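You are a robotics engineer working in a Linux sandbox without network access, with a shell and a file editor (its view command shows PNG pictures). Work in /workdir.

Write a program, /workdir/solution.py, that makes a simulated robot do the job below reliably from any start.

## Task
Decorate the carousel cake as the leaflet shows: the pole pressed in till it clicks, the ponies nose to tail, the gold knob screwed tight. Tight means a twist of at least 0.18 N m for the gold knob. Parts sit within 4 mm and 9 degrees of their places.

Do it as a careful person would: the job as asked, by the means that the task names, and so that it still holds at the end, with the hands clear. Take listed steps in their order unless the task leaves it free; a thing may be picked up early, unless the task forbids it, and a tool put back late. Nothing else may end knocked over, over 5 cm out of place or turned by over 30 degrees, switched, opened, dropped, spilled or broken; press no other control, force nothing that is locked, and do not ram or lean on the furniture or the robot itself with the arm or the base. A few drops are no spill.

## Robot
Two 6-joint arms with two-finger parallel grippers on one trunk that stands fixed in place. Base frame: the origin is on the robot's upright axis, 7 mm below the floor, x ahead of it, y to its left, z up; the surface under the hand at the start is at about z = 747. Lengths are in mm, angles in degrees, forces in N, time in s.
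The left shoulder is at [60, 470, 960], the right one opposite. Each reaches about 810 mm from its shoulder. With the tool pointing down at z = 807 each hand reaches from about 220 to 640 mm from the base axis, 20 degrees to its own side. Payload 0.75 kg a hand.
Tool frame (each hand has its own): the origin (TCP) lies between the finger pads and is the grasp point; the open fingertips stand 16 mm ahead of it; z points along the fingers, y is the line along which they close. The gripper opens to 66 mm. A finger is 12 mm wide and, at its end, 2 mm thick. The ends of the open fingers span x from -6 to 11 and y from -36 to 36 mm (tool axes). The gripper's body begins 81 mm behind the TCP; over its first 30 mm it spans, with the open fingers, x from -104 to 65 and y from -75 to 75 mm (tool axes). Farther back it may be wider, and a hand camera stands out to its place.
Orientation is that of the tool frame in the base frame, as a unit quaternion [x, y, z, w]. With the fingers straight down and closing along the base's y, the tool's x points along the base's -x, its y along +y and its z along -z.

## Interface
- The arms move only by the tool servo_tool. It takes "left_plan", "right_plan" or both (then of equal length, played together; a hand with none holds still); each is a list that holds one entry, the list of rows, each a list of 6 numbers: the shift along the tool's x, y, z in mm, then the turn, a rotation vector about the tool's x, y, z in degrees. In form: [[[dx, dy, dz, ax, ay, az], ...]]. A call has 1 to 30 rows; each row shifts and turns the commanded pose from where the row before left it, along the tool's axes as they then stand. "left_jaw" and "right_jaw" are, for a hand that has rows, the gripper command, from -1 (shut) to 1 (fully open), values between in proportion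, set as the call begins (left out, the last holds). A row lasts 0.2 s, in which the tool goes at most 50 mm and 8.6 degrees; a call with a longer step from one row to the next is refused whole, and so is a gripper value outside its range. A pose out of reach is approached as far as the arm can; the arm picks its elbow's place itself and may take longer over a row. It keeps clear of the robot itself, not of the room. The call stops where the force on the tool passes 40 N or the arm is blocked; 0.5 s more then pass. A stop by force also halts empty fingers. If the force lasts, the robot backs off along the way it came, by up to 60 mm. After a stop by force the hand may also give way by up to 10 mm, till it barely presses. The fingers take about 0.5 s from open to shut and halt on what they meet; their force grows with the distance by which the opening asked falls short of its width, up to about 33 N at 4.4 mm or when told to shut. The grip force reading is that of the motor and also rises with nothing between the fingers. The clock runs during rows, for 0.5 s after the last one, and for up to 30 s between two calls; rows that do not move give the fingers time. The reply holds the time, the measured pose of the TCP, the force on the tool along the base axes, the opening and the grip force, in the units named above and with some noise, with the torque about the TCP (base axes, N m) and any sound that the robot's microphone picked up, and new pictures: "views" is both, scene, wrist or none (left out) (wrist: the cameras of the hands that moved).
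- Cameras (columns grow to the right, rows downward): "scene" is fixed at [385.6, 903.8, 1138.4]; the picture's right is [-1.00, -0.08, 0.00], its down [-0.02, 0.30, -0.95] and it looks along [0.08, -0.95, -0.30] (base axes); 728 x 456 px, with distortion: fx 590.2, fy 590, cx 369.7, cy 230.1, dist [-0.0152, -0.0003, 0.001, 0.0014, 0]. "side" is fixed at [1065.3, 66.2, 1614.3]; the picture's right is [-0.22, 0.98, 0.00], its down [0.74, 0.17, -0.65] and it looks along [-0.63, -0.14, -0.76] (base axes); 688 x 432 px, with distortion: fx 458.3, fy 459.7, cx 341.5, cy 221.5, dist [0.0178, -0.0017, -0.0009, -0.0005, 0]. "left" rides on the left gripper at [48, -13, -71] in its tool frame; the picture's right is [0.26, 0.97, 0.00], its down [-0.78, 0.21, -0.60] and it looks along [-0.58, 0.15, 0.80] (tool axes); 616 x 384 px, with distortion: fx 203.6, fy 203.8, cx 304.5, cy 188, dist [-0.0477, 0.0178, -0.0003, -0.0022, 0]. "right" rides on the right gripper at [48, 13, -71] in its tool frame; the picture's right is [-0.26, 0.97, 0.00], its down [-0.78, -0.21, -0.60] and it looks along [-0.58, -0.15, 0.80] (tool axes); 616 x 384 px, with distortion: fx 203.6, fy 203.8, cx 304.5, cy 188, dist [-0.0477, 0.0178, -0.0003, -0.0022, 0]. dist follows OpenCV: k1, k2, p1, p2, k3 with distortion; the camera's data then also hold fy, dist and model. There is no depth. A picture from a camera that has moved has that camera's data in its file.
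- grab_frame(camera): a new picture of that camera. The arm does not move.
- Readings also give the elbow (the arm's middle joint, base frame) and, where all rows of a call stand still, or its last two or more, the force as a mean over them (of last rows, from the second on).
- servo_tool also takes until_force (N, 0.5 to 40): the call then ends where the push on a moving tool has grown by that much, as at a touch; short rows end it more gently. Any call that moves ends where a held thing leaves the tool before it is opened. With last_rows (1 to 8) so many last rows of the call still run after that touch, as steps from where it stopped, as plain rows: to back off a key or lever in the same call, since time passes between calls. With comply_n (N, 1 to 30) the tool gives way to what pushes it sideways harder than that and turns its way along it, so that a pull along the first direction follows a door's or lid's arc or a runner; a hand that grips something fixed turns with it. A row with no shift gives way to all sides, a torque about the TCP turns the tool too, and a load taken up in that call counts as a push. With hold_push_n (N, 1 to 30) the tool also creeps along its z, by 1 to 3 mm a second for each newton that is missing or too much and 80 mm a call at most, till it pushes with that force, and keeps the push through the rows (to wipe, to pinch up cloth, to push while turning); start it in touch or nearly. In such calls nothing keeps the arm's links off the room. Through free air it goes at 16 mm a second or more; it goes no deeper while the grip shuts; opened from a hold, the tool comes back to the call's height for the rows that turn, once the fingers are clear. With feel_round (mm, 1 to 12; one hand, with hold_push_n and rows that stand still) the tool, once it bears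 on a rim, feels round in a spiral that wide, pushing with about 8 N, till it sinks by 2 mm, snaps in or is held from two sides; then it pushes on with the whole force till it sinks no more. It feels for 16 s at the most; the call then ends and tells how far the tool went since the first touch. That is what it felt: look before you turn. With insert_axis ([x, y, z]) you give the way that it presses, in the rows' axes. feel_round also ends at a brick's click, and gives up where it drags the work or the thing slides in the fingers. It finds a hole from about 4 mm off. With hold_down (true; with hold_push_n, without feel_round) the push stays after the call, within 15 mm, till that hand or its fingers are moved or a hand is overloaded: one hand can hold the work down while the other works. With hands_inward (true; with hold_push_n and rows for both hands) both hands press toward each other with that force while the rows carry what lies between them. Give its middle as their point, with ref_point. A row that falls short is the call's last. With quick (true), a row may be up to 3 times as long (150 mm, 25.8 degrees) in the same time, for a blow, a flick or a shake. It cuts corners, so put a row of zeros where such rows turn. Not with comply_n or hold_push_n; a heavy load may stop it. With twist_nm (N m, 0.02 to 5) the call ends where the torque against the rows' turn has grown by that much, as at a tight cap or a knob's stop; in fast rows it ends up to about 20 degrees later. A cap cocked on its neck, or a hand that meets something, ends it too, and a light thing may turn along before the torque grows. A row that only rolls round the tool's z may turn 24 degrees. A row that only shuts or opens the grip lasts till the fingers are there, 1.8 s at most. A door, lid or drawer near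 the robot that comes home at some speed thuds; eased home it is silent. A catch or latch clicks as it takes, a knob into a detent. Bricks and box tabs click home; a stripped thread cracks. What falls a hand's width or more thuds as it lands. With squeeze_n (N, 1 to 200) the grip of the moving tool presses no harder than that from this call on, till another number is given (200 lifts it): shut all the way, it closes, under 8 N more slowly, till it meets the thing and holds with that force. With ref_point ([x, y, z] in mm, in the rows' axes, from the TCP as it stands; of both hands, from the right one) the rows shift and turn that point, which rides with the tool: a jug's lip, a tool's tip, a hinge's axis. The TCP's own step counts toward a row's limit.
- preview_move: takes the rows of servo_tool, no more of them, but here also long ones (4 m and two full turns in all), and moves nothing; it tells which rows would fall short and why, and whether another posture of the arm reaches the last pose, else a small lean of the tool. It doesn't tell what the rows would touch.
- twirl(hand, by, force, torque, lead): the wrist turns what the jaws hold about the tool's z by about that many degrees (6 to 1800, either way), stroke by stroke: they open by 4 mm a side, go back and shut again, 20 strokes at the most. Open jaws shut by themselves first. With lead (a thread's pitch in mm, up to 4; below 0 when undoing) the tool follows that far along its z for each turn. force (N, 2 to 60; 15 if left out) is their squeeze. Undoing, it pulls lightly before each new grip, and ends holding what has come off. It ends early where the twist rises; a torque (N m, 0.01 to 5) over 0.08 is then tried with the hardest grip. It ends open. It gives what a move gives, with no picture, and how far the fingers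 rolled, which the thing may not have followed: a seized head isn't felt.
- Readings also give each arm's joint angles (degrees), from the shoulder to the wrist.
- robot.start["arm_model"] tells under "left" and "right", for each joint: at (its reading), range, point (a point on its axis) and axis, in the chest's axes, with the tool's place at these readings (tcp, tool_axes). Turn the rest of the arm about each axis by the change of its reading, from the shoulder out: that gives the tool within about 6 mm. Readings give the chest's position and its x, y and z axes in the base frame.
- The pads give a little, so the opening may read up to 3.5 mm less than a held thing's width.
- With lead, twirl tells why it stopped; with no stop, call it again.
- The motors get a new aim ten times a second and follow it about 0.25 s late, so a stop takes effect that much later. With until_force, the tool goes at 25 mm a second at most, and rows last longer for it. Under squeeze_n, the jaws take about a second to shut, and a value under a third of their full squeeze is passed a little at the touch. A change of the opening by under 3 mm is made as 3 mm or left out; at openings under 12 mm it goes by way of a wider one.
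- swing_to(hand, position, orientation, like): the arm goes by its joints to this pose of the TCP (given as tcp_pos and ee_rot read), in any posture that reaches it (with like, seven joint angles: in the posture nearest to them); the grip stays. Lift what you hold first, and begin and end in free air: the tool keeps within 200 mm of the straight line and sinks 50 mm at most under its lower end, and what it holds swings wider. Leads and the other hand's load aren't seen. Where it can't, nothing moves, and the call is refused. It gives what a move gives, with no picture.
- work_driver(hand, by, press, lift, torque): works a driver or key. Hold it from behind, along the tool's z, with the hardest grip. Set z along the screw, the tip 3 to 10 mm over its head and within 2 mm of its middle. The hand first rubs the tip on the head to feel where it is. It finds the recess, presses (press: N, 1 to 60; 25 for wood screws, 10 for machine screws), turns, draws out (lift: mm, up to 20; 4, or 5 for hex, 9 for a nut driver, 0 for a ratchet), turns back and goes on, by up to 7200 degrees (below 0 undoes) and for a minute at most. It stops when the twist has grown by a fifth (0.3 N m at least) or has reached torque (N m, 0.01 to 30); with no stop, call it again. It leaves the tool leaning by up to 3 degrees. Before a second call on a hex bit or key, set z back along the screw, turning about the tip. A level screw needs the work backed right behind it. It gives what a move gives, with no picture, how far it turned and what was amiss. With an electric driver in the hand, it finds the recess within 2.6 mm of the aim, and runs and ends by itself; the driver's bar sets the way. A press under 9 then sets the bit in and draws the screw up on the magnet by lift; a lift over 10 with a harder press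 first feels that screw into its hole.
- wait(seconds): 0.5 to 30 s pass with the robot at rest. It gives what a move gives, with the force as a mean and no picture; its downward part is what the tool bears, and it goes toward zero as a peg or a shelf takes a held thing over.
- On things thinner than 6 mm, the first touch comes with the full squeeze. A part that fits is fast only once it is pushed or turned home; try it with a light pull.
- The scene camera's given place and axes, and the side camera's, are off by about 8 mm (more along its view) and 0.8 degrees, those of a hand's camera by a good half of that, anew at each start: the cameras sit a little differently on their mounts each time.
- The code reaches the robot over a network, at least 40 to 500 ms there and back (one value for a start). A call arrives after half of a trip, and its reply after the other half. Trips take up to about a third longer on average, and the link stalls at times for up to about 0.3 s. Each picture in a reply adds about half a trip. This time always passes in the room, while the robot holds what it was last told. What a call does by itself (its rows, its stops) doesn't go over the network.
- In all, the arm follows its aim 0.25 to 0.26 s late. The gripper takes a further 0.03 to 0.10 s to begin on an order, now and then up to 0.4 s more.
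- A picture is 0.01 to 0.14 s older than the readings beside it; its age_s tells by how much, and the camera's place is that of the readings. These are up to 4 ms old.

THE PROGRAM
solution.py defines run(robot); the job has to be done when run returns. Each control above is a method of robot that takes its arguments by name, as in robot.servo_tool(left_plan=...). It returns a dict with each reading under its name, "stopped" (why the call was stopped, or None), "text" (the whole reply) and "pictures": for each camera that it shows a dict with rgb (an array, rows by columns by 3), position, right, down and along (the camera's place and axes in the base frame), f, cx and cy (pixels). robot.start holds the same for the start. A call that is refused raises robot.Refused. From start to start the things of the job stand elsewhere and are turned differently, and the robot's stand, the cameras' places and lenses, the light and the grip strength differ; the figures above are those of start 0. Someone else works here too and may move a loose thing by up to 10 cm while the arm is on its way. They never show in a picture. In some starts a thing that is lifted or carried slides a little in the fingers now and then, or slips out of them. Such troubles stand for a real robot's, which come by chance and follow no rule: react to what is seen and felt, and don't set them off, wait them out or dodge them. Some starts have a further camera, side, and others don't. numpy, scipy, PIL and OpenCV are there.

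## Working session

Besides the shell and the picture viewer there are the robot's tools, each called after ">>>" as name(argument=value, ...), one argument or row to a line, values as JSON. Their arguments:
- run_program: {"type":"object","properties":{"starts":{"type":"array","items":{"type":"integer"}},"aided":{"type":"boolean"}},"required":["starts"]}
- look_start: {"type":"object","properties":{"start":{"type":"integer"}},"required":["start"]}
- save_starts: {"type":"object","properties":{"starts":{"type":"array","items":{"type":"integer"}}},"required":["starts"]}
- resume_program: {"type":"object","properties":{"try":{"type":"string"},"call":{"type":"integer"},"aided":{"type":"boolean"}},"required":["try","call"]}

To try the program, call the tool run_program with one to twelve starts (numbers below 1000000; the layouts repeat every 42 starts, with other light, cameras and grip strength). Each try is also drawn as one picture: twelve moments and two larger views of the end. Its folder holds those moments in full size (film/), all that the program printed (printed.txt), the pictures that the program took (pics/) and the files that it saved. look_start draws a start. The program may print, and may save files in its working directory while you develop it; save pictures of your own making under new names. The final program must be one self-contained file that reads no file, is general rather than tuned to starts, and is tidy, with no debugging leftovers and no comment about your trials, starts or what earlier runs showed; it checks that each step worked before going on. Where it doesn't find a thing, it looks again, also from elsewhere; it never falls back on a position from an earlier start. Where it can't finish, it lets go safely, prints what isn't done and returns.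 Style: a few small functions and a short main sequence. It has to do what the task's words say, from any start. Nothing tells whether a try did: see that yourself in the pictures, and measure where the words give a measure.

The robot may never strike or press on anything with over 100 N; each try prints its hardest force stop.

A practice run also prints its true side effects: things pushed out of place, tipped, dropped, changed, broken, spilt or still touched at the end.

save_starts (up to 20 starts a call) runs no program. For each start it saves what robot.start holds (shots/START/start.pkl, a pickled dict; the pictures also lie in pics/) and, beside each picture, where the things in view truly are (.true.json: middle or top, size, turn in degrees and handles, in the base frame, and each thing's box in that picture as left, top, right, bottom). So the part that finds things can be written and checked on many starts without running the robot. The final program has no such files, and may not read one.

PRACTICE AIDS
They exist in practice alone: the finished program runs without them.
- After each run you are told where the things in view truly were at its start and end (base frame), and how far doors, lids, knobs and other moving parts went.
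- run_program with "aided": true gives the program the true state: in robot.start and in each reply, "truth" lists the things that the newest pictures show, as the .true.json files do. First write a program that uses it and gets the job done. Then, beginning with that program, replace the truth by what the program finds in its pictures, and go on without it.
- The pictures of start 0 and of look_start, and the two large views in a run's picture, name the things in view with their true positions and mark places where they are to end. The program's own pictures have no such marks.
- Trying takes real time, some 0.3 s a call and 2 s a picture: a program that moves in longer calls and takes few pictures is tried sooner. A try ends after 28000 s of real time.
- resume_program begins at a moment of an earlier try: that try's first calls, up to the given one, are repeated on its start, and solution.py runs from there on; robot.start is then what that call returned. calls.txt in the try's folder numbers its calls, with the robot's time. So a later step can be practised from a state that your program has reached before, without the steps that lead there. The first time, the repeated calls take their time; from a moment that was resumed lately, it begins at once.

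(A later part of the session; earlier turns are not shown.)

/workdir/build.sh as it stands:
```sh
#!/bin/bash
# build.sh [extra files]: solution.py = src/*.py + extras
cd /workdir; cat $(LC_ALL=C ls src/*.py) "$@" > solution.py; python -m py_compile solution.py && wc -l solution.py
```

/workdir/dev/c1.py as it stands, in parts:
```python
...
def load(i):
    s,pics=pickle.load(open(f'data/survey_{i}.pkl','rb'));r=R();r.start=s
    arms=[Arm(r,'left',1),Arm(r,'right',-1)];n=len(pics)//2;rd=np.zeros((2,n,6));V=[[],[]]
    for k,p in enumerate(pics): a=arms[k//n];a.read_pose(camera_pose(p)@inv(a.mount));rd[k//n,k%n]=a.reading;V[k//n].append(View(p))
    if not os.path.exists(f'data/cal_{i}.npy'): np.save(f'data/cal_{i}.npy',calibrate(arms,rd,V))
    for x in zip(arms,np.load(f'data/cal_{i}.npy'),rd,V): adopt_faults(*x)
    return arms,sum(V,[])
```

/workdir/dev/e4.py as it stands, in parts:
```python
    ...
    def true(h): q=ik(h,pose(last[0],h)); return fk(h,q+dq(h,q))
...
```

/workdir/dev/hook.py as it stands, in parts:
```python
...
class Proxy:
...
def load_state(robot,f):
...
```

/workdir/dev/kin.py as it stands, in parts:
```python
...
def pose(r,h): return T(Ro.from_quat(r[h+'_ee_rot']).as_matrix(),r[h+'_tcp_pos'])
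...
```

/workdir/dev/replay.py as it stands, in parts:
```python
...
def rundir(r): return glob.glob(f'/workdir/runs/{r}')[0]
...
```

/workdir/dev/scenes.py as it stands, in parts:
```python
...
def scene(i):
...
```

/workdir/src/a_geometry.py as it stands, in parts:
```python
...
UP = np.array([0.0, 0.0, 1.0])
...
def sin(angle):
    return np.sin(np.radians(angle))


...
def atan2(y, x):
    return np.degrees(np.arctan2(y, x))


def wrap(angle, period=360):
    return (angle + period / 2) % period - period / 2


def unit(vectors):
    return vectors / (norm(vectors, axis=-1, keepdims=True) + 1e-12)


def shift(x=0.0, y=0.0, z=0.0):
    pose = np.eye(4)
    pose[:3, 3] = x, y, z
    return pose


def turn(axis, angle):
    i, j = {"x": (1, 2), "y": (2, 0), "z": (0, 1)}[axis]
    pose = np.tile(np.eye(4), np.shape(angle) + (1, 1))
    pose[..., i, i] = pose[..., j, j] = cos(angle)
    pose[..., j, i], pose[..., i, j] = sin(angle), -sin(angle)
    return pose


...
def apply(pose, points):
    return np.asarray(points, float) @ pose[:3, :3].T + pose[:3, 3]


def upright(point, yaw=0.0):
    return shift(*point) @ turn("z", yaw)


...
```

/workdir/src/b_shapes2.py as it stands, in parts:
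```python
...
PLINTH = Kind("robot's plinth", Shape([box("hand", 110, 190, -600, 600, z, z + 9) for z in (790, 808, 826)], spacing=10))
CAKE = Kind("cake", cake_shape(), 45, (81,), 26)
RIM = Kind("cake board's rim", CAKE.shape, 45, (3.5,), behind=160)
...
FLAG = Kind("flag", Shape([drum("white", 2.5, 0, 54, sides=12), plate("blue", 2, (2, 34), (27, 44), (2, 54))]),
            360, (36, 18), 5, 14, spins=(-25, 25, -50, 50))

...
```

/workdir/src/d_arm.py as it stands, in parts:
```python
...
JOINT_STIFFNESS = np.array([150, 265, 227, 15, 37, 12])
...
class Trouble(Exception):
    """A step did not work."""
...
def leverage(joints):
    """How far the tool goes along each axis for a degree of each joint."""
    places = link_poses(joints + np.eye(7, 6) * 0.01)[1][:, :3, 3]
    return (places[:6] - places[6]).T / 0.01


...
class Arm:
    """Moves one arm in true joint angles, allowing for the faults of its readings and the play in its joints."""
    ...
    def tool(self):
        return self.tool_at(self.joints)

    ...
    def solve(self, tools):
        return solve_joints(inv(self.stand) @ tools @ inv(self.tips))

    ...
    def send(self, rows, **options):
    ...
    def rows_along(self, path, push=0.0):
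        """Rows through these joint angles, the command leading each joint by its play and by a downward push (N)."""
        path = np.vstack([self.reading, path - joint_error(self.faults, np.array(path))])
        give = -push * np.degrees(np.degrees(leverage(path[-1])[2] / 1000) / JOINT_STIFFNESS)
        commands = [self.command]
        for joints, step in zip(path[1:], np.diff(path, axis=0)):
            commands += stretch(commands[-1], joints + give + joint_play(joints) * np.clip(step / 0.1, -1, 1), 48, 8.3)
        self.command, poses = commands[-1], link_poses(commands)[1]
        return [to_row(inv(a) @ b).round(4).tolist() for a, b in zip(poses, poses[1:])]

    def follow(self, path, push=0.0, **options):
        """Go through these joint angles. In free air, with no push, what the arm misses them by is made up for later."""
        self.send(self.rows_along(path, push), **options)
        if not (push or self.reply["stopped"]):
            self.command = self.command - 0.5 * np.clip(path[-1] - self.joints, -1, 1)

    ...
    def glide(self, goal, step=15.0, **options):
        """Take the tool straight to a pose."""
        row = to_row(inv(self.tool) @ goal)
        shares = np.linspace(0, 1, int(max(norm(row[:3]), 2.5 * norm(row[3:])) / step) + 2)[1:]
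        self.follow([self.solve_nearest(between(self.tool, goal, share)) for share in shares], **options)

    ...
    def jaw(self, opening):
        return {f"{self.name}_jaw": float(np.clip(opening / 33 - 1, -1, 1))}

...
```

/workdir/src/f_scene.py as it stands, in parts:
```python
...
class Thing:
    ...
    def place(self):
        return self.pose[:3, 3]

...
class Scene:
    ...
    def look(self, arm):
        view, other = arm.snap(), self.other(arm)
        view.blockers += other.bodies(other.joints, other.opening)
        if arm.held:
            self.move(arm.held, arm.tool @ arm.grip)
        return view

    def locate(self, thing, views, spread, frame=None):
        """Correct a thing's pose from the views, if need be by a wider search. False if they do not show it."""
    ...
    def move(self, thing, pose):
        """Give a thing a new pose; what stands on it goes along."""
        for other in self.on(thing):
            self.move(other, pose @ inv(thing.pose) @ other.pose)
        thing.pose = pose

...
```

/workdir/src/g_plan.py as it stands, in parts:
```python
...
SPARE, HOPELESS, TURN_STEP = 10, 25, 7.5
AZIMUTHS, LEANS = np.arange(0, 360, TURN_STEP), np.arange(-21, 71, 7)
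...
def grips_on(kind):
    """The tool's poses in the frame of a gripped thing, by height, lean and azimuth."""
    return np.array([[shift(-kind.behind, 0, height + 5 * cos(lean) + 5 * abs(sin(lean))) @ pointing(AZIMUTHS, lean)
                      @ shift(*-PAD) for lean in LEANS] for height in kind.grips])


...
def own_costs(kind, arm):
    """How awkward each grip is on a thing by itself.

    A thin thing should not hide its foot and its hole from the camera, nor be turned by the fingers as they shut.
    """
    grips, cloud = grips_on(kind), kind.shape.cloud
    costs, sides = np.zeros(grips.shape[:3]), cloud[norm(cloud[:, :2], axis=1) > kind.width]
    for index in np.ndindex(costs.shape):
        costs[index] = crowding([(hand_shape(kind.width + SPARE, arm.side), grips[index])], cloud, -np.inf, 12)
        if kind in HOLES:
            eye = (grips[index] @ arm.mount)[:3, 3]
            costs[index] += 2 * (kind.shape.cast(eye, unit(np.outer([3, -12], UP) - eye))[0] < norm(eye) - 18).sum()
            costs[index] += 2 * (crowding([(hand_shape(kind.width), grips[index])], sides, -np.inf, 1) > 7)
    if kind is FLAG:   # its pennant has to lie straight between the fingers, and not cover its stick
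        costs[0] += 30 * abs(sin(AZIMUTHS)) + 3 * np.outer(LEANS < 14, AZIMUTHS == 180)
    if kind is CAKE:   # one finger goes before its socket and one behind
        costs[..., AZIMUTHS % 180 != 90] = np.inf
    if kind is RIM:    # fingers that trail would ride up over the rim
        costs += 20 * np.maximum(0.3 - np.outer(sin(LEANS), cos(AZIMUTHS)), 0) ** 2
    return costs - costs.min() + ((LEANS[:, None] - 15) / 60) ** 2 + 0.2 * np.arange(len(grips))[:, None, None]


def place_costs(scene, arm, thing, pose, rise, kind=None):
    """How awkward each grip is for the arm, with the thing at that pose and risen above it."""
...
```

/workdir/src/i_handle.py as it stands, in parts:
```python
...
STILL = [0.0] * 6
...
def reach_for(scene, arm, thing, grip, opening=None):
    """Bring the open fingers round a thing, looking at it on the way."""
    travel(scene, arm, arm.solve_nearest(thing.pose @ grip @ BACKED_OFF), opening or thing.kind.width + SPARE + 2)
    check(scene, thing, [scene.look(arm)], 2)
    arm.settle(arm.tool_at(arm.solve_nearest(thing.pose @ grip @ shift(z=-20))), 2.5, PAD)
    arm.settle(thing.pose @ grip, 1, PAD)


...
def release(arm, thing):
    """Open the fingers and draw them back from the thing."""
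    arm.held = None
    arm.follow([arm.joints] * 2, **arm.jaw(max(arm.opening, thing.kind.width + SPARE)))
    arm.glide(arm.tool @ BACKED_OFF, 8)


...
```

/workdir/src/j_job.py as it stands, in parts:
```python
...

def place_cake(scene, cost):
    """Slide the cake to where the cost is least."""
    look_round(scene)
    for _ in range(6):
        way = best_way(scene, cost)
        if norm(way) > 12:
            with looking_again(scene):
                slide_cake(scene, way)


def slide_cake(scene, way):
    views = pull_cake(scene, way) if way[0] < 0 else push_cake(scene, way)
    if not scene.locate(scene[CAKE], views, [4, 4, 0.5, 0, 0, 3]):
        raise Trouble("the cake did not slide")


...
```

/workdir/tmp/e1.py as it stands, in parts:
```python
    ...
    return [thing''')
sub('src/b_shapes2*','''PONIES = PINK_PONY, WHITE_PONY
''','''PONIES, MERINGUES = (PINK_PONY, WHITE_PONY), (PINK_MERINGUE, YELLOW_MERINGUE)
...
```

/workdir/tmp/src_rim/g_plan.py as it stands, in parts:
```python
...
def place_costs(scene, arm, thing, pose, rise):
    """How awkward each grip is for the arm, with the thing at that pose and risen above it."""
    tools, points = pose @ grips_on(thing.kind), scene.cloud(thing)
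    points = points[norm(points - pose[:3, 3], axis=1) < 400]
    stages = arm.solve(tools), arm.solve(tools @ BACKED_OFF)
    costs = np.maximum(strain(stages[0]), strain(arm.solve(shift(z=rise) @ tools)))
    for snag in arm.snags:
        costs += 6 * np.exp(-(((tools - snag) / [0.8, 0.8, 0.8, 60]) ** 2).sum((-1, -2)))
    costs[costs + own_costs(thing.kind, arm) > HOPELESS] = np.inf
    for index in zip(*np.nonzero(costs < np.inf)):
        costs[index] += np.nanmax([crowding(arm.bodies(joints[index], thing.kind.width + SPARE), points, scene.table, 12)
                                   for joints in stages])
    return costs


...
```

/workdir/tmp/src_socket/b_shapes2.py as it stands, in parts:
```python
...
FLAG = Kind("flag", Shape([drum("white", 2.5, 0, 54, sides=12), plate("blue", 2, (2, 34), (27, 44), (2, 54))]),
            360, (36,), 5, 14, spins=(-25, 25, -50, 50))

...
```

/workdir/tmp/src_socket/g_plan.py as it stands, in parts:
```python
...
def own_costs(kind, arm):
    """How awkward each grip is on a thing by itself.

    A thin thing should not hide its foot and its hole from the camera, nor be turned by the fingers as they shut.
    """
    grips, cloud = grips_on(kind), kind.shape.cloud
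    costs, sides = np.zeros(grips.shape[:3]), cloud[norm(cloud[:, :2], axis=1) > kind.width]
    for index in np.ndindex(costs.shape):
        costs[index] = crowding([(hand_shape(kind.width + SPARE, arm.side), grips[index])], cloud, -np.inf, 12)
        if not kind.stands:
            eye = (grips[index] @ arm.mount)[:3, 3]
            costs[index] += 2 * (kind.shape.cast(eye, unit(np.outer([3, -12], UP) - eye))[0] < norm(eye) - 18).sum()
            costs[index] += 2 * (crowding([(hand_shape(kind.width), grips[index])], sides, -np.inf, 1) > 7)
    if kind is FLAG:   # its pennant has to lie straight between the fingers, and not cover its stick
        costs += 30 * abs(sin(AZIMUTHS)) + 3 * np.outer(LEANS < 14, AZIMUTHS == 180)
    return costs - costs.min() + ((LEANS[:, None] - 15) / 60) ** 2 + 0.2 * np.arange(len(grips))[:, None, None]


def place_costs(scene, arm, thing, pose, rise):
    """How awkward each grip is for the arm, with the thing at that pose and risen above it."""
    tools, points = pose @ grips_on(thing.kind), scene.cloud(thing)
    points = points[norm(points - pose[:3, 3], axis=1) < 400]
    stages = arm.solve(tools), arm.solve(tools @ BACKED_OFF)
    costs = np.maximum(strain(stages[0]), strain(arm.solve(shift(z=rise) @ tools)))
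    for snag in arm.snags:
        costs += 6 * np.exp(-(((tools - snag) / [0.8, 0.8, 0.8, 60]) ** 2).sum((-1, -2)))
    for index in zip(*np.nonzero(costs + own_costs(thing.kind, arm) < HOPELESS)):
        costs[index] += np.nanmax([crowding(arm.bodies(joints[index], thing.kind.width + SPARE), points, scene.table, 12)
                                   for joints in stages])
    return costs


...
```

```bash
cd /workdir && cp -r src tmp/src_both && cp tmp/src_socket/{a_geometry,b_shapes2,d_arm,g_plan,i_handle,j_job}.py src/ && python - <<'EOF'
from dev.ed import sub
sub('src/b_shapes2*','360, (36,), 5, 14, spins','360, (36, 18), 5, 14, spins')
sub('src/g_*','''        costs += 30 * abs(sin(AZIMUTHS))''','''        costs[0] += 30 * abs(sin(AZIMUTHS))''')
sub('src/g_*','''    for index in zip(*np.nonzero(costs + own_costs(thing.kind, arm) < HOPELESS)):
''','''    costs[costs + own_costs(thing.kind, arm) > HOPELESS] = np.inf
    for index in zip(*np.nonzero(costs < np.inf)):
''')
sub('src/d_*','''    def follow(self, path, push=0.0, **options):
        """Go through these joint angles, the command leading each joint by its play and by a downward push (N).
''','''    def follow(self, path, push=0.0, toward=-UP, **options):
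        """Go through these joint angles, the command leading each joint by its play and by a push (N).
''')
sub('src/d_*','give = -push * np.degrees(np.degrees(leverage(path[-1])[2] / 1000) / JOINT_STIFFNESS)','give = push * np.degrees(np.degrees(toward @ leverage(path[-1]) / 1000) / JOINT_STIFFNESS)')
sub('src/b_shapes2*','45, (81,), 26)','45, (84,), 26)')
s=open('src/j_job.py').read()
a=s.index('def slide_cake');b=s.index('def place_cake')
s=s[:a]+'''def socket_grip(scene, way):
    """The arm and the grip to slide the cake that way: one finger before its socket and one behind."""
    cake = scene[CAKE]
    start = upright(cake.place, atan2(way[1], way[0]))
    costs = np.array([own_costs(CAKE, arm) + place_costs(scene, arm, cake, start, 25)
                      + place_costs(scene, arm, cake, shift(*way) @ start, 25) for arm in scene.arms])
    costs[..., AZIMUTHS % 180 != 90] = np.inf
    if costs.min() > HOPELESS:
        raise Trouble("no hand can slide the cake")
    number, *index = np.unravel_index(costs.argmin(), costs.shape)
    return scene.arms[number], inv(cake.pose) @ start @ grips_on(CAKE)[tuple(index)] @ shift(z=11)


def slide_cake(scene, way):
    """Slide the cake, its socket caged loosely between the fingers, which keep clear of the sponge."""
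    cake, ahead = scene[CAKE], unit(way)
    arm, grip = socket_grip(scene, way)
    try:
        reach_for(scene, arm, cake, grip)
        arm.send([STILL], **arm.jaw(CAKE.width + 6))
        for length, push in ((3, 3), (norm(way) + 3, 8)):
            arm.glide(shift(*length * ahead) @ cake.pose @ grip, 4, push=push, toward=ahead)
        arm.glide(shift(*-3 * ahead) @ arm.tool, push=0.1)
        scene.move(cake, shift(*(arm.tool - cake.pose @ grip)[:2, 3]) @ cake.pose)
    finally:
        release(arm, cake)
    arm.glide(shift(z=100) @ arm.tool)
    if not scene.locate(cake, [scene.look(arm)], [4, 4, 0.5, 0, 0, 3]):
        raise Trouble("the cake did not slide")


'''+s[b:]
open('src/j_job.py','w').write(s)
EOF
cat > tmp/t.py <<'EOF'
from dev.replay import *
S=state(rundir('063_start129'),345)
for way in ((55,10),(-55,-10)):
    way=np.array([*way,0.]);arm,g=socket_grip(S,way);j=arm.solve(shift(*way*.7)@S[CAKE].pose@g);u=unit(way)
    give=10*np.degrees(np.degrees(u@leverage(j)/1000)/JOINT_STIFFNESS);print(arm.name,give,apply(turn('z',-atan2(u[1],u[0])),leverage(j)@give))
EOF
python tmp/t.py
cat > dev/slide_test.py <<'EOF'

def run(robot):
    P=Proxy(robot);S=load_state(P,'/workdir/runs/063_start129/state_362.pkl');arm=S.arms[0];cake=S[CAKE];last={}
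    arm.command=arm.reading;arm.glide(shift(-14,-8,0)@arm.tool,push=.1);arm.command=arm.reading;S.arms[1].command=S.arms[1].reading;arm.glide(arm.tool@shift(z=-90))
    def state():
        T=P.grab_frame(camera='scene')['truth'];c=[t for t in T if 'cake' in t['name']][0];ch=0
        for t in T:
            r=np.subtract(t['centre'],c['centre'])
            if 'mering' in t['name'] and norm(r)<150:
                k=int((atan2(r[1],r[0])-c['yaw'])%360//45);y=t['yaw']-c['yaw'];ch=max(ch,abs(wrap(y-last.get(k,y))));last[k]=y
        last['c']=np.array(c['centre'][:2]+[c['yaw']]);return '%d/%d'%(741-c['foot_top_z'][0],ch)
    G=Arm.glide;out=[];H=[]
    def g(self,goal,*a,**k):
        if k.get('push')==3: H[:]=[self.name[0],self.tool]
        G(self,goal,*a,**k)
        if k.get('push'): out.append(state());H.append(self.tool)
    Arm.glide=g;state();rng=np.random.default_rng(1)
    for k in range(24):
        to=np.array([(345,385,425,385)[k%4]+rng.uniform(-8,8),rng.uniform(5,50) if k%4!=2 else rng.uniform(28,55),cake.place[2]]);way=to-cake.place;way=way/max(norm(way)/60,1);c0=last['c']
        slide_cake(S,way);out.append(state());d=last['c']-c0;F=turn('z',-atan2(way[1],way[0]))
        print(H[0],'%d,%d'%tuple(way[:2]),'e%d,%d'%tuple(apply(F,d-way)[:2].round()),'c%d'%apply(F,(H[-1]-H[1])[:3,3]-d)[1].round(),*[o for o in out if o not in('0/0','0/1')],end='; ');out.clear()
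EOF
./build.sh dev/hook.py dev/slide_test.py
```

```text
left [ 1.91 -0.15 -0.41  5.19 -1.82  0.  ] [33.98 10.94  2.78]
left [-1.91  0.12  0.35 -5.14  1.48  0.  ] [32.09  6.64 -2.41]
1848 solution.py
```

```bash
cd /workdir && sed -i 's/((3, 3), (norm(way) + 3, 8))/((3, 2), (norm(way) + 3, 5))/' src/j_job.py && sed -i "s/k.get('push')==3/k.get('push')==2/" dev/slide_test.py && ./build.sh dev/hook.py dev/slide_test.py
```

```text
1848 solution.py
```

>>> resume_program(
  try="063_start129",
  call=359,
  aided=true,
)

```text
start 129: the program ran to its end; ended at 1210 s after 458 calls; force stops 0; side effects: none; picture: runs/072_start129/film.png
truly, at the start (base frame, mm): carousel ring cake middle [458.0, 52.0, 786.0], turned -87.0 degrees; carousel deck middle [520.0, 306.0, 749.0], turned -73.0 degrees; carousel barrel middle [697.0, -395.0, 777.0], turned -84.0 degrees; white sugar pony middle [582.0, -147.0, 786.0], turned -94.0 degrees; pink sugar pony middle [521.0, -221.0, 786.0], turned -94.0 degrees; white sugar pony middle [571.0, -302.0, 786.0], turned -94.0 degrees; pink sugar pony middle [576.0, -224.0, 786.0], turned -94.0 degrees; white sugar pony middle [516.0, -299.0, 786.0], turned -94.0 degrees; pink sugar pony middle [526.0, -143.0, 786.0], turned -94.0 degrees; striped canopy middle [325.0, 296.0, 759.0], turned -86.0 degrees; blue flag middle [402.0, 449.0, 772.0], turned -68.0 degrees; pink meringue middle [443.0, -385.0, 755.0], turned 180.0 degrees; yellow meringue middle [441.0, -169.0, 755.0], turned -134.0 degrees; pink meringue middle [283.0, -387.0, 755.0], turned 44.0 degrees; yellow meringue middle [258.0, -30.0, 755.0], turned 52.0 degrees; pink meringue middle [414.0, -284.0, 755.0], turned 89.0 degrees
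truly, at the end (base frame, mm): carousel ring cake middle [389.0, 38.0, 786.0], turned -87.0 degrees; carousel deck middle [520.0, 306.0, 749.0], turned -73.0 degrees; carousel barrel middle [697.0, -395.0, 777.0], turned -84.0 degrees; white sugar pony middle [582.0, -147.0, 786.0], turned -94.0 degrees; pink sugar pony middle [521.0, -221.0, 786.0], turned -94.0 degrees; white sugar pony middle [571.0, -302.0, 786.0], turned -94.0 degrees; pink sugar pony middle [576.0, -224.0, 786.0], turned -94.0 degrees; white sugar pony middle [516.0, -299.0, 786.0], turned -94.0 degrees; pink sugar pony middle [526.0, -143.0, 786.0], turned -94.0 degrees; striped canopy middle [325.0, 296.0, 759.0], turned -86.0 degrees; blue flag middle [402.0, 449.0, 772.0], turned -68.0 degrees; pink meringue middle [443.0, -385.0, 755.0], turned 180.0 degrees; yellow meringue middle [505.0, -3.0, 767.0], turned -94.0 degrees; pink meringue middle [680.0, -162.0, 752.0], turned -80.0 degrees; yellow meringue middle [348.0, -78.0, 767.0], turned -36.0 degrees; pink meringue middle [500.0, 91.0, 767.0], turned -33.0 degrees
l -59,7 e2,-5 c3; r 15,0 e-1,1 c-1; l 44,-9 e2,-2 c0; l -33,-12 e-2,-1 c2; l -46,-19 e0,0 c1 0/2; l 42,23 e-2,-2 c0; l 34,22 e3,1 c3; l -42,-27 e-1,-2 c1 0/2; l -42,-4 e-1,-2 c0; r 40,-8 e-1,-1 c2; l 49,19 e0,-1 c0; l -43,13 e-1,-3 c2 0/2; l -34,-13 e-1,-2 c-2 0/2; r 32,-21 e1,0 c1; l 32,36 e-1,-2 c0; l -33,-42 e-3,0 c2; r -40,28 e0,5 c-7; l 43,9 e-1,-1 c2; l 30,-2 e1,-2 c1; l -33,-32 e-1,0 c1; r -38,35 e0,-2 c-1; r 37,-29 e2,1 c0; l 41,26 e0,-1 c3; l -45,-2 e-2,-1 c2;
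```

```bash
cd /workdir && nproc && free -g | head -2 && ls runs | sed 's/.*start//' | sort -nu | awk '{print $1%42}' | sort -nu | tr '\n' ' '; echo; ls shots | sort -n | tr '\n' ' '; echo; python - <<'EOF'
import json,glob,os
for s in sorted(map(int,os.listdir('shots'))):
    f=sorted(glob.glob(f'shots/{s}/pics/*scene*.true.json'))[0];T=json.load(open(f));T=T if isinstance(T,list) else T.get('things',T)
    c=[t for t in T if 'cake' in t['name']][0];print(s,[int(x) for x in c['centre'][:2]],end='; ')
EOF
ls -d tmp/slot_*; cat tmp/drops.txt
```

```text
2
               total        used        free      shared  buff/cache   available
Mem:               3           0           3           0           0           3
0 1 2 3 4 5 6 7 8 9 10 11 12 13 14 15 16 17 18 19 20 21 22 23 24 25 26 27 28 29 
0 1 2 3 4 5 6 7 8 9 10 11 12 13 14 15 16 17 18 19 20 21 22 23 24 25 26 27 28 29 
0 [463, 13]; 1 [436, 29]; 2 [473, -195]; 3 [458, 52]; 4 [466, -148]; 5 [474, -122]; 6 [492, -25]; 7 [468, -72]; 8 [437, -31]; 9 [464, -115]; 10 [488, -115]; 11 [420, 7]; 12 [487, 26]; 13 [494, 36]; 14 [460, -101]; 15 [495, -78]; 16 [414, 40]; 17 [488, -27]; 18 [437, -78]; 19 [429, -101]; 20 [483, 9]; 21 [448, -73]; 22 [489, -128]; 23 [498, -91]; 24 [503, 16]; 25 [499, 18]; 26 [474, -89]; 27 [500, -104]; 28 [525, -13]; 29 [504, -33]; tmp/slot_0
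tmp/slot_1
tmp/slot_2
tmp/slot_3
tmp/slot_4
[['pony'],['pony','knob'],['knob','flag'],['flag'],['pole']]
```

```bash
cd /workdir && python - <<'EOF'
from dev.ed import sub
sub('src/i_*','''        if thing.done:
            return
    raise Trouble(f"the {thing.kind.name} is not in its place")''','''        if thing.done:
            return
        if len(arm.snags) > 3:
            break
    raise Trouble(f"the {thing.kind.name} is not in its place")''')
EOF
rmdir tmp/slot_*; echo "[[],[],[],[],['meringue'],['flag'],['flag']]" > tmp/drops.txt; ./build.sh dev/hook.py dev/drop.py; cat src/c_vision.py src/e_calibrate.py
```

```text
1842 solution.py


# ---------------------------------------------------------------- seeing

class View:
    """One picture of a hand camera; pose is the camera's, blockers are the robot's shapes with their poses."""

    def __init__(self, picture, pose=None, blockers=()):
        self.rgb, self.pose, self.blockers = picture["rgb"], pose, list(blockers)
        self.focus = np.array([picture["f"], picture.get("fy", picture["f"])])
        self.centre = np.array([picture["cx"], picture["cy"]]) - 0.5
        self.lens = np.array(picture.get("dist", np.zeros(5)), float)
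        self.cast = np.zeros(3, np.float32)
        self.cast = colour_cast(self.tones(np.mgrid[:self.rgb.shape[1]:6, :self.rgb.shape[0]:6].T))

    def project(self, points):
        return self.project_local((points - self.pose[:3, 3]) @ self.pose[:3, :3])

    def project_local(self, points):
        depth = np.maximum(points[..., 2], 0.3 * norm(points, axis=-1))
        x, y = points[..., 0] / depth, points[..., 1] / depth
        k1, k2, p1, p2, k3 = self.lens
        square = x * x + y * y
        gain = 1 + square * (k1 + square * (k2 + square * k3))
        return np.stack([x * gain + 2 * p1 * x * y + p2 * (square + 2 * x * x),
                         y * gain + 2 * p2 * x * y + p1 * (square + 2 * y * y)], -1) * self.focus + self.centre

    def shows(self, pixels, border=4):
        return ((pixels > border) & (pixels < np.array(self.rgb.shape[1::-1]) - 1 - border)).all(-1)

    def uncovered(self, bodies):
        """A mask of the pixels on which none of the bodies (shape, pose) falls."""
        mask = np.ones(self.rgb.shape[:2], np.uint8)
        for shape, pose in bodies:
            for corners in shape.corners:
                cv2.fillConvexPoly(mask, cv2.convexHull(self.project(apply(pose, corners)).round().astype(np.int32)), 0)
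        return cv2.erode(mask, None)

    def sample(self, pixels):
        """The picture's values at a two-dimensional array of pixels."""
        return cv2.remap(self.rgb, pixels.astype(np.float32), None, cv2.INTER_LINEAR,
                         borderMode=cv2.BORDER_REPLICATE).astype(np.float32)

    def tones(self, pixels):
        """Like sample, in the palette's terms."""
        mix = np.array([[1 / 3, 1, 0], [1 / 3, -1, 1], [1 / 3, 0, -1]], np.float32)
        return np.log(self.sample(pixels) + 12) @ mix - self.cast


def colour_misfit(tones, colour):
    return (((tones - COLOUR_MEAN[colour]) / COLOUR_SPREAD[colour]) ** 2).sum(-1)


def colour_cast(tones):
    """How far a picture's tones lie off the palette's: roughly by the hand and the table, then finely by the table."""
    def having(colour, tint, misfit):
        return tones[colour_misfit(tones - tint, COLOUR[colour]) < misfit] - COLOUR_MEAN[COLOUR[colour]]

    tint = max(np.outer(np.linspace(-0.2, 0.2, 11), [0, 1, 0]),
               key=lambda tint: len(having("hand", tint, 3)) + len(having("table", tint, 3)))
    return np.median(np.r_[having("table", tint, 5), [tint] * 60], axis=0).astype(np.float32)


def likeness(tones, colour):
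    return 1 / (1 + (colour_misfit(tones, colour) / 12) ** 2)


def trace(view, bodies, points, table):
    """Distance and colour of what the camera sees toward each point, among the bodies (shape, pose)."""
    origin = view.pose[:3, 3]
    rays = unit(points - origin)
    distance = (table - origin[2]) / np.minimum(rays[:, 2], -1e-6)
    behind = norm((origin + rays * distance[:, None] - points)[:, :2], axis=1)
    colour = np.where(behind < 120, COLOUR["table"], COLOUR["unknown"])
    distance += 20
    for shape, pose in bodies + view.blockers:
        reach, tint = shape.cast((origin - pose[:3, 3]) @ pose[:3, :3], rays @ pose[:3, :3])
        colour, distance = np.where(reach < distance, tint, colour), np.minimum(reach, distance)
    return distance, colour


class Outline:
    """The colour edges that a shape at a pose should show in a view."""

    def __init__(self, view, shape, pose, others, table, most=260):
        self.view = view
        sight = shape.points - apply(inv(pose), view.pose[:3, 3])
        rim = (sight * shape.faces[0]).sum(1) * (sight * shape.faces[1]).sum(1) < 0
        pixels = view.project(apply(pose, shape.points))
        chosen = np.flatnonzero(rim & shape.sharp & view.shows(pixels))
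        chosen = chosen[np.sort(np.unique(pixels[chosen] // 2 @ [1, 1000], return_index=True)[1])]
        chosen = chosen[::len(chosen) // (3 * most) + 1]
        points, depth = apply(pose, shape.points[chosen]), norm(sight[chosen], axis=1)
        tangents = shape.tangents[chosen] @ pose[:3, :3].T
        aside = unit(np.cross(points - view.pose[:3, 3], tangents)) * depth[:, None] * 1.4 / view.focus[0]
        reach, colours = trace(view, others + [(shape, pose)], np.r_[points - aside, points + aside,
                                                                     points - aside / 8, points + aside / 8], table)
        reach, colours = reach.reshape(4, -1), colours.reshape(4, -1)
        by_hand = (colours == COLOUR["hand"]) & (reach < depth + 3)
        colours = np.where(colours == COLOUR["hand"], COLOUR["unknown"], colours)
        good = ((colours[0] != colours[1]) & (colours[:2] == colours[2:]).all(0) & ~by_hand.any(0)
                & (reach[2:].max(0) > depth - 1))
        good = np.flatnonzero(good)[::good.sum() // most + 1]
        normals = unit(view.project(points + 0.1 * tangents) - pixels[chosen]) @ [[0, 1], [-1, 0]]
        normals *= np.sign((normals * (view.project(points + aside) - pixels[chosen])).sum(1))[:, None]
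        self.points, self.normals, self.colours = shape.points[chosen][good], normals[good], colours[:2, good]

    def pixels(self, pose):
        return self.view.project(apply(pose, self.points))

    def strength(self, pixels, gap):
        """How much the picture looks like each edge at these pixels (tries by edges by 2), from 0 to 1."""
        first, second = self.colours
        before, after = (self.view.tones(pixels + side * gap * self.normals) for side in (-1, 1))
        swapped = (np.sqrt(colour_misfit(after, first)) + np.sqrt(colour_misfit(before, second))
                   - np.sqrt(colour_misfit(before, first)) - np.sqrt(colour_misfit(after, second)))
        contrast = np.tanh(norm(before - after, axis=-1) / 0.2)
        return likeness(before, first) * likeness(after, second) * contrast * np.clip(swapped / 2.5, 0, 1)

    def measure(self, pose, span):
        """For each edge: how far along its normal it is seen, how clearly, and which side is the brighter."""
        steps = np.arange(-span - 2, span + 2.1, 0.5)
        pixels = self.pixels(pose) + steps[:, None, None] * self.normals
        score = self.strength(pixels, 1.5)
        values = ndimage.gaussian_filter1d(self.view.sample(pixels), 1.2, axis=0, order=1, mode="nearest")
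        slope = norm(values, axis=-1)
        peak = (slope >= np.roll(slope, 1, 0)) & (slope > np.roll(slope, -1, 0)) & (abs(steps) <= span)[:, None]
        best = (score * peak * np.sqrt(slope) * np.exp(-0.5 * (steps[:, None] / span) ** 2)).argmax(0)
        each = np.arange(len(best))
        left, top, right = (slope[best + k, each] for k in (-1, 0, 1))
        offset = steps[best] + 0.25 * np.clip((right - left) / (2 * top - left - right + 1e-6), -1, 1)
        return offset, (score * peak)[best, each], np.tanh(values[best, each].sum(1) / 10)


def search_pose(outlines, posed, guess, spread, rng):
    """Random search, narrowing round by round, for the change of pose that lays the outlines on edges."""
    for scale, gap in ((1.0, 3.0), (0.45, 2.0), (0.2, 1.5)):
        tries = guess + np.r_[np.zeros((1, 6)), rng.normal(size=(350, 6))] * spread * scale
        poses = np.array([posed(change) for change in tries])
        score = -0.004 * ((tries / spread) ** 2).sum(1) * sum(len(outline.points) for outline in outlines)
        for outline in outlines:
            points = outline.points @ poses[:, :3, :3].transpose(0, 2, 1) + poses[:, None, :3, 3]
            score += outline.strength(outline.view.project(points), gap).sum(1)
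        guess = tries[score.argmax()]
    return guess


def refine_pose(outlines, posed, guess, spread, span):
    """One robust least-squares step; each view may also be shifted a little and its bright things swollen."""
    matrix, vector, hits = np.diag(spread ** -2.0), -guess / spread ** 2, []
    for outline in outlines:
        offset, clarity, brighter = outline.measure(posed(guess), span)
        base = outline.pixels(posed(guess))
        slopes = [((outline.pixels(posed(guess + 0.01 * axis)) - base) * outline.normals).sum(1) / 0.01
                  for axis in np.eye(6)]
        slopes = np.c_[np.transpose(slopes), outline.normals, brighter]
        weight = clarity / (1 + (2.5 * offset / span) ** 2) / 0.7 ** 2
        full, pull = slopes.T @ (slopes * weight[:, None]), slopes.T @ (weight * offset)
        leak = full[:6, 6:] @ inv(full[6:, 6:] + np.eye(3) / 0.3 ** 2)
        matrix, vector = matrix + full[:6, :6] - leak @ full[6:, :6], vector + pull[:6] - leak @ pull[6:]
        hits += list((clarity > 0.15) & (abs(offset) < 1.3))
    return guess + np.linalg.solve(matrix, vector), np.sum(hits) / (len(hits) + 4)


def fit_shape(shape, pose, spread, views, others, table, frame=None):
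    """Fit a shape to the views near a pose. spread: how far it may lie off, along and about the frame's axes.

    Gives the pose and the share of its edges that were seen there.
    """
    frame = upright(pose[:3, 3]) if frame is None else frame
    spread, local = np.maximum(spread, 1e-3), inv(frame) @ pose
    guess, seen, rng = np.zeros(6), 0.0, np.random.default_rng(0)

    def posed(change):
        return frame @ from_row(change) @ local

    for spans in ((), (4, 3, 3), (2.5, 2, 2, 2)):
        outlines = [Outline(view, shape, posed(guess), others, table, 260 if spans else 90) for view in views]
        outlines = [outline for outline in outlines if len(outline.points) > 5]
        if not spans:
            guess = search_pose(outlines, posed, guess, spread, rng)
        for span in spans:
            guess, seen = refine_pose(outlines, posed, guess, spread, span)
    return posed(guess), seen


# ---------------------------------------------------------------- calibration

# Place of the tool, azimuth and lean, mirrored for the right hand.
SURVEY = [(250, 80, 1020, 0, 3), (330, 180, 1000, -35, 25), (410, 140, 1000, -40, 4), (470, 210, 1010, -105, 10),
          (480, 320, 1000, 0, -8), (400, 240, 1010, 70, 12), (520, 480, 1000, -10, -5), (470, 560, 1000, -80, 25),
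          (330, 330, 1040, -40, 48), (250, 380, 1010, 5, 3)]


def features(view):
    """The directions (camera axes) and descriptors of the small features in a view."""
    def ray(pixels):
        flat = (pixels - [340, 240]) / 600
        square = (flat ** 2).sum(-1, keepdims=True)
        return np.concatenate([2 * flat, 1 - square], -1) / (1 + square)

    source = view.project_local(ray(np.dstack(np.meshgrid(np.arange(680.0), np.arange(480.0)))))
    grey = cv2.remap(cv2.cvtColor(view.rgb, cv2.COLOR_RGB2GRAY), source.astype(np.float32), None, cv2.INTER_CUBIC,
                     borderMode=cv2.BORDER_REPLICATE)
    sift = cv2.SIFT_create(2000, contrastThreshold=0.012, enable_precise_upscale=True)
    spots, looks = sift.detectAndCompute(grey, view.shows(source).astype(np.uint8))
    small = np.array([spot.size < 9 for spot in spots])
    return ray(np.array([spot.pt for spot in spots]))[small], np.sqrt(looks / looks.sum(1)[:, None])[small]


def match_features(views):
    """Rows of two view numbers and the two directions in which they show the same feature of the room."""
    found, rows = [features(view) for view in views], []
    for (i, (rays, looks)), (j, (other_rays, other_looks)) in combinations(enumerate(found), 2):
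        similar = looks @ other_looks.T
        each, partner = np.arange(len(looks)), similar.argmax(1)
        mutual, best = similar.argmax(0)[partner] == each, similar[each, partner]
        similar[each, partner] = 0
        on_hand = norm(rays - other_rays[partner], axis=1) < 0.02
        good = mutual & (1 - best < 0.6 * (1 - similar.max(1))) & ~on_hand
        rows.append(np.c_[np.full((good.sum(), 2), [i, j]), rays[good], other_rays[partner[good]]])
    return np.concatenate(rows)


def calibrate(arms, readings, views):
    """Find the arms' faults that make the lines of sight to each feature meet; readings and views go by arm."""
    matches = match_features(sum(views, []))
    first, second = matches[:, :2].T.astype(int)

    def misses(faults):
        cameras = np.concatenate(list(map(Arm.camera_at, arms, readings, np.split(faults, 2))))
        one = np.einsum("nij,nj->ni", cameras[first, :3, :3], matches[:, 2:5])
        two = np.einsum("nij,nj->ni", cameras[second, :3, :3], matches[:, 5:])
        base = cameras[first, :3, 3] - cameras[second, :3, 3]
        across, other = np.cross(base, one), np.cross(base, two)
        return views[0][0].focus[0] * (across * two).sum(1) / np.sqrt((across ** 2 + other ** 2).sum(1))

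    spread = np.tile(FAULT_SPREAD, 2)
    faults = 0 * spread
    for scale in (10, 8, 6, 4, 3, 2, 1.5, 1, 0.7, 0.5, 0.4) + (0.3,) * 6:
        miss = misses(faults)
        slopes = np.transpose([(misses(faults + 1e-4 * axis) - miss) / 1e-4 for axis in np.eye(len(faults))])
        weight = 1 / (scale + miss ** 2 / (4 * scale)) ** 2
        matrix = slopes.T @ (slopes * weight[:, None]) + np.diag(spread ** -2.0)
        faults -= np.linalg.solve(matrix, slopes.T @ (weight * miss) + faults / spread ** 2)
    return np.split(faults, 2)


def adopt_faults(arm, faults, readings, views):
    """Take on the faults, measure where the fingertips are, and give the views their true poses."""
    for view in views:
        view.pose, view.blockers = arm.mount @ from_row(faults), []
    arm.faults, arm.tips = faults, fit_shape(FINGERTIPS, np.eye(4), [1, 1, 2, 0, 0, 0], views, [], -1e4)[0]
    for view, reading in zip(views, readings):
        view.pose = arm.camera_at(reading, faults)
        view.blockers = arm.bodies(reading + joint_error(faults, reading), arm.opening, False)


def lookouts(arm, aside=0, higher=0):
    return [arm.solve_nearest(shift(x, arm.side * y - 60 + aside, z + higher) @ pointing(arm.side * azimuth, lean))
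            for x, y, z, azimuth, lean in SURVEY]


def survey(arms):
    """Look over the table with both hands from high up, calibrate them, and give the views."""
    readings, views = np.zeros((2, len(SURVEY), 6)), [[], []]
    for arm in arms[::-1]:
        arm.sweep([HOME])
    for index, arm in enumerate(arms):
        for number, joints in enumerate(lookouts(arm)):
            arm.sweep([joints])
            views[index].append(arm.snap())
            readings[index, number] = arm.reading
        arm.sweep([HOME])
    for share in zip(arms, calibrate(arms, readings, views), readings, views):
        adopt_faults(*share)
    return sum(views, [])
```

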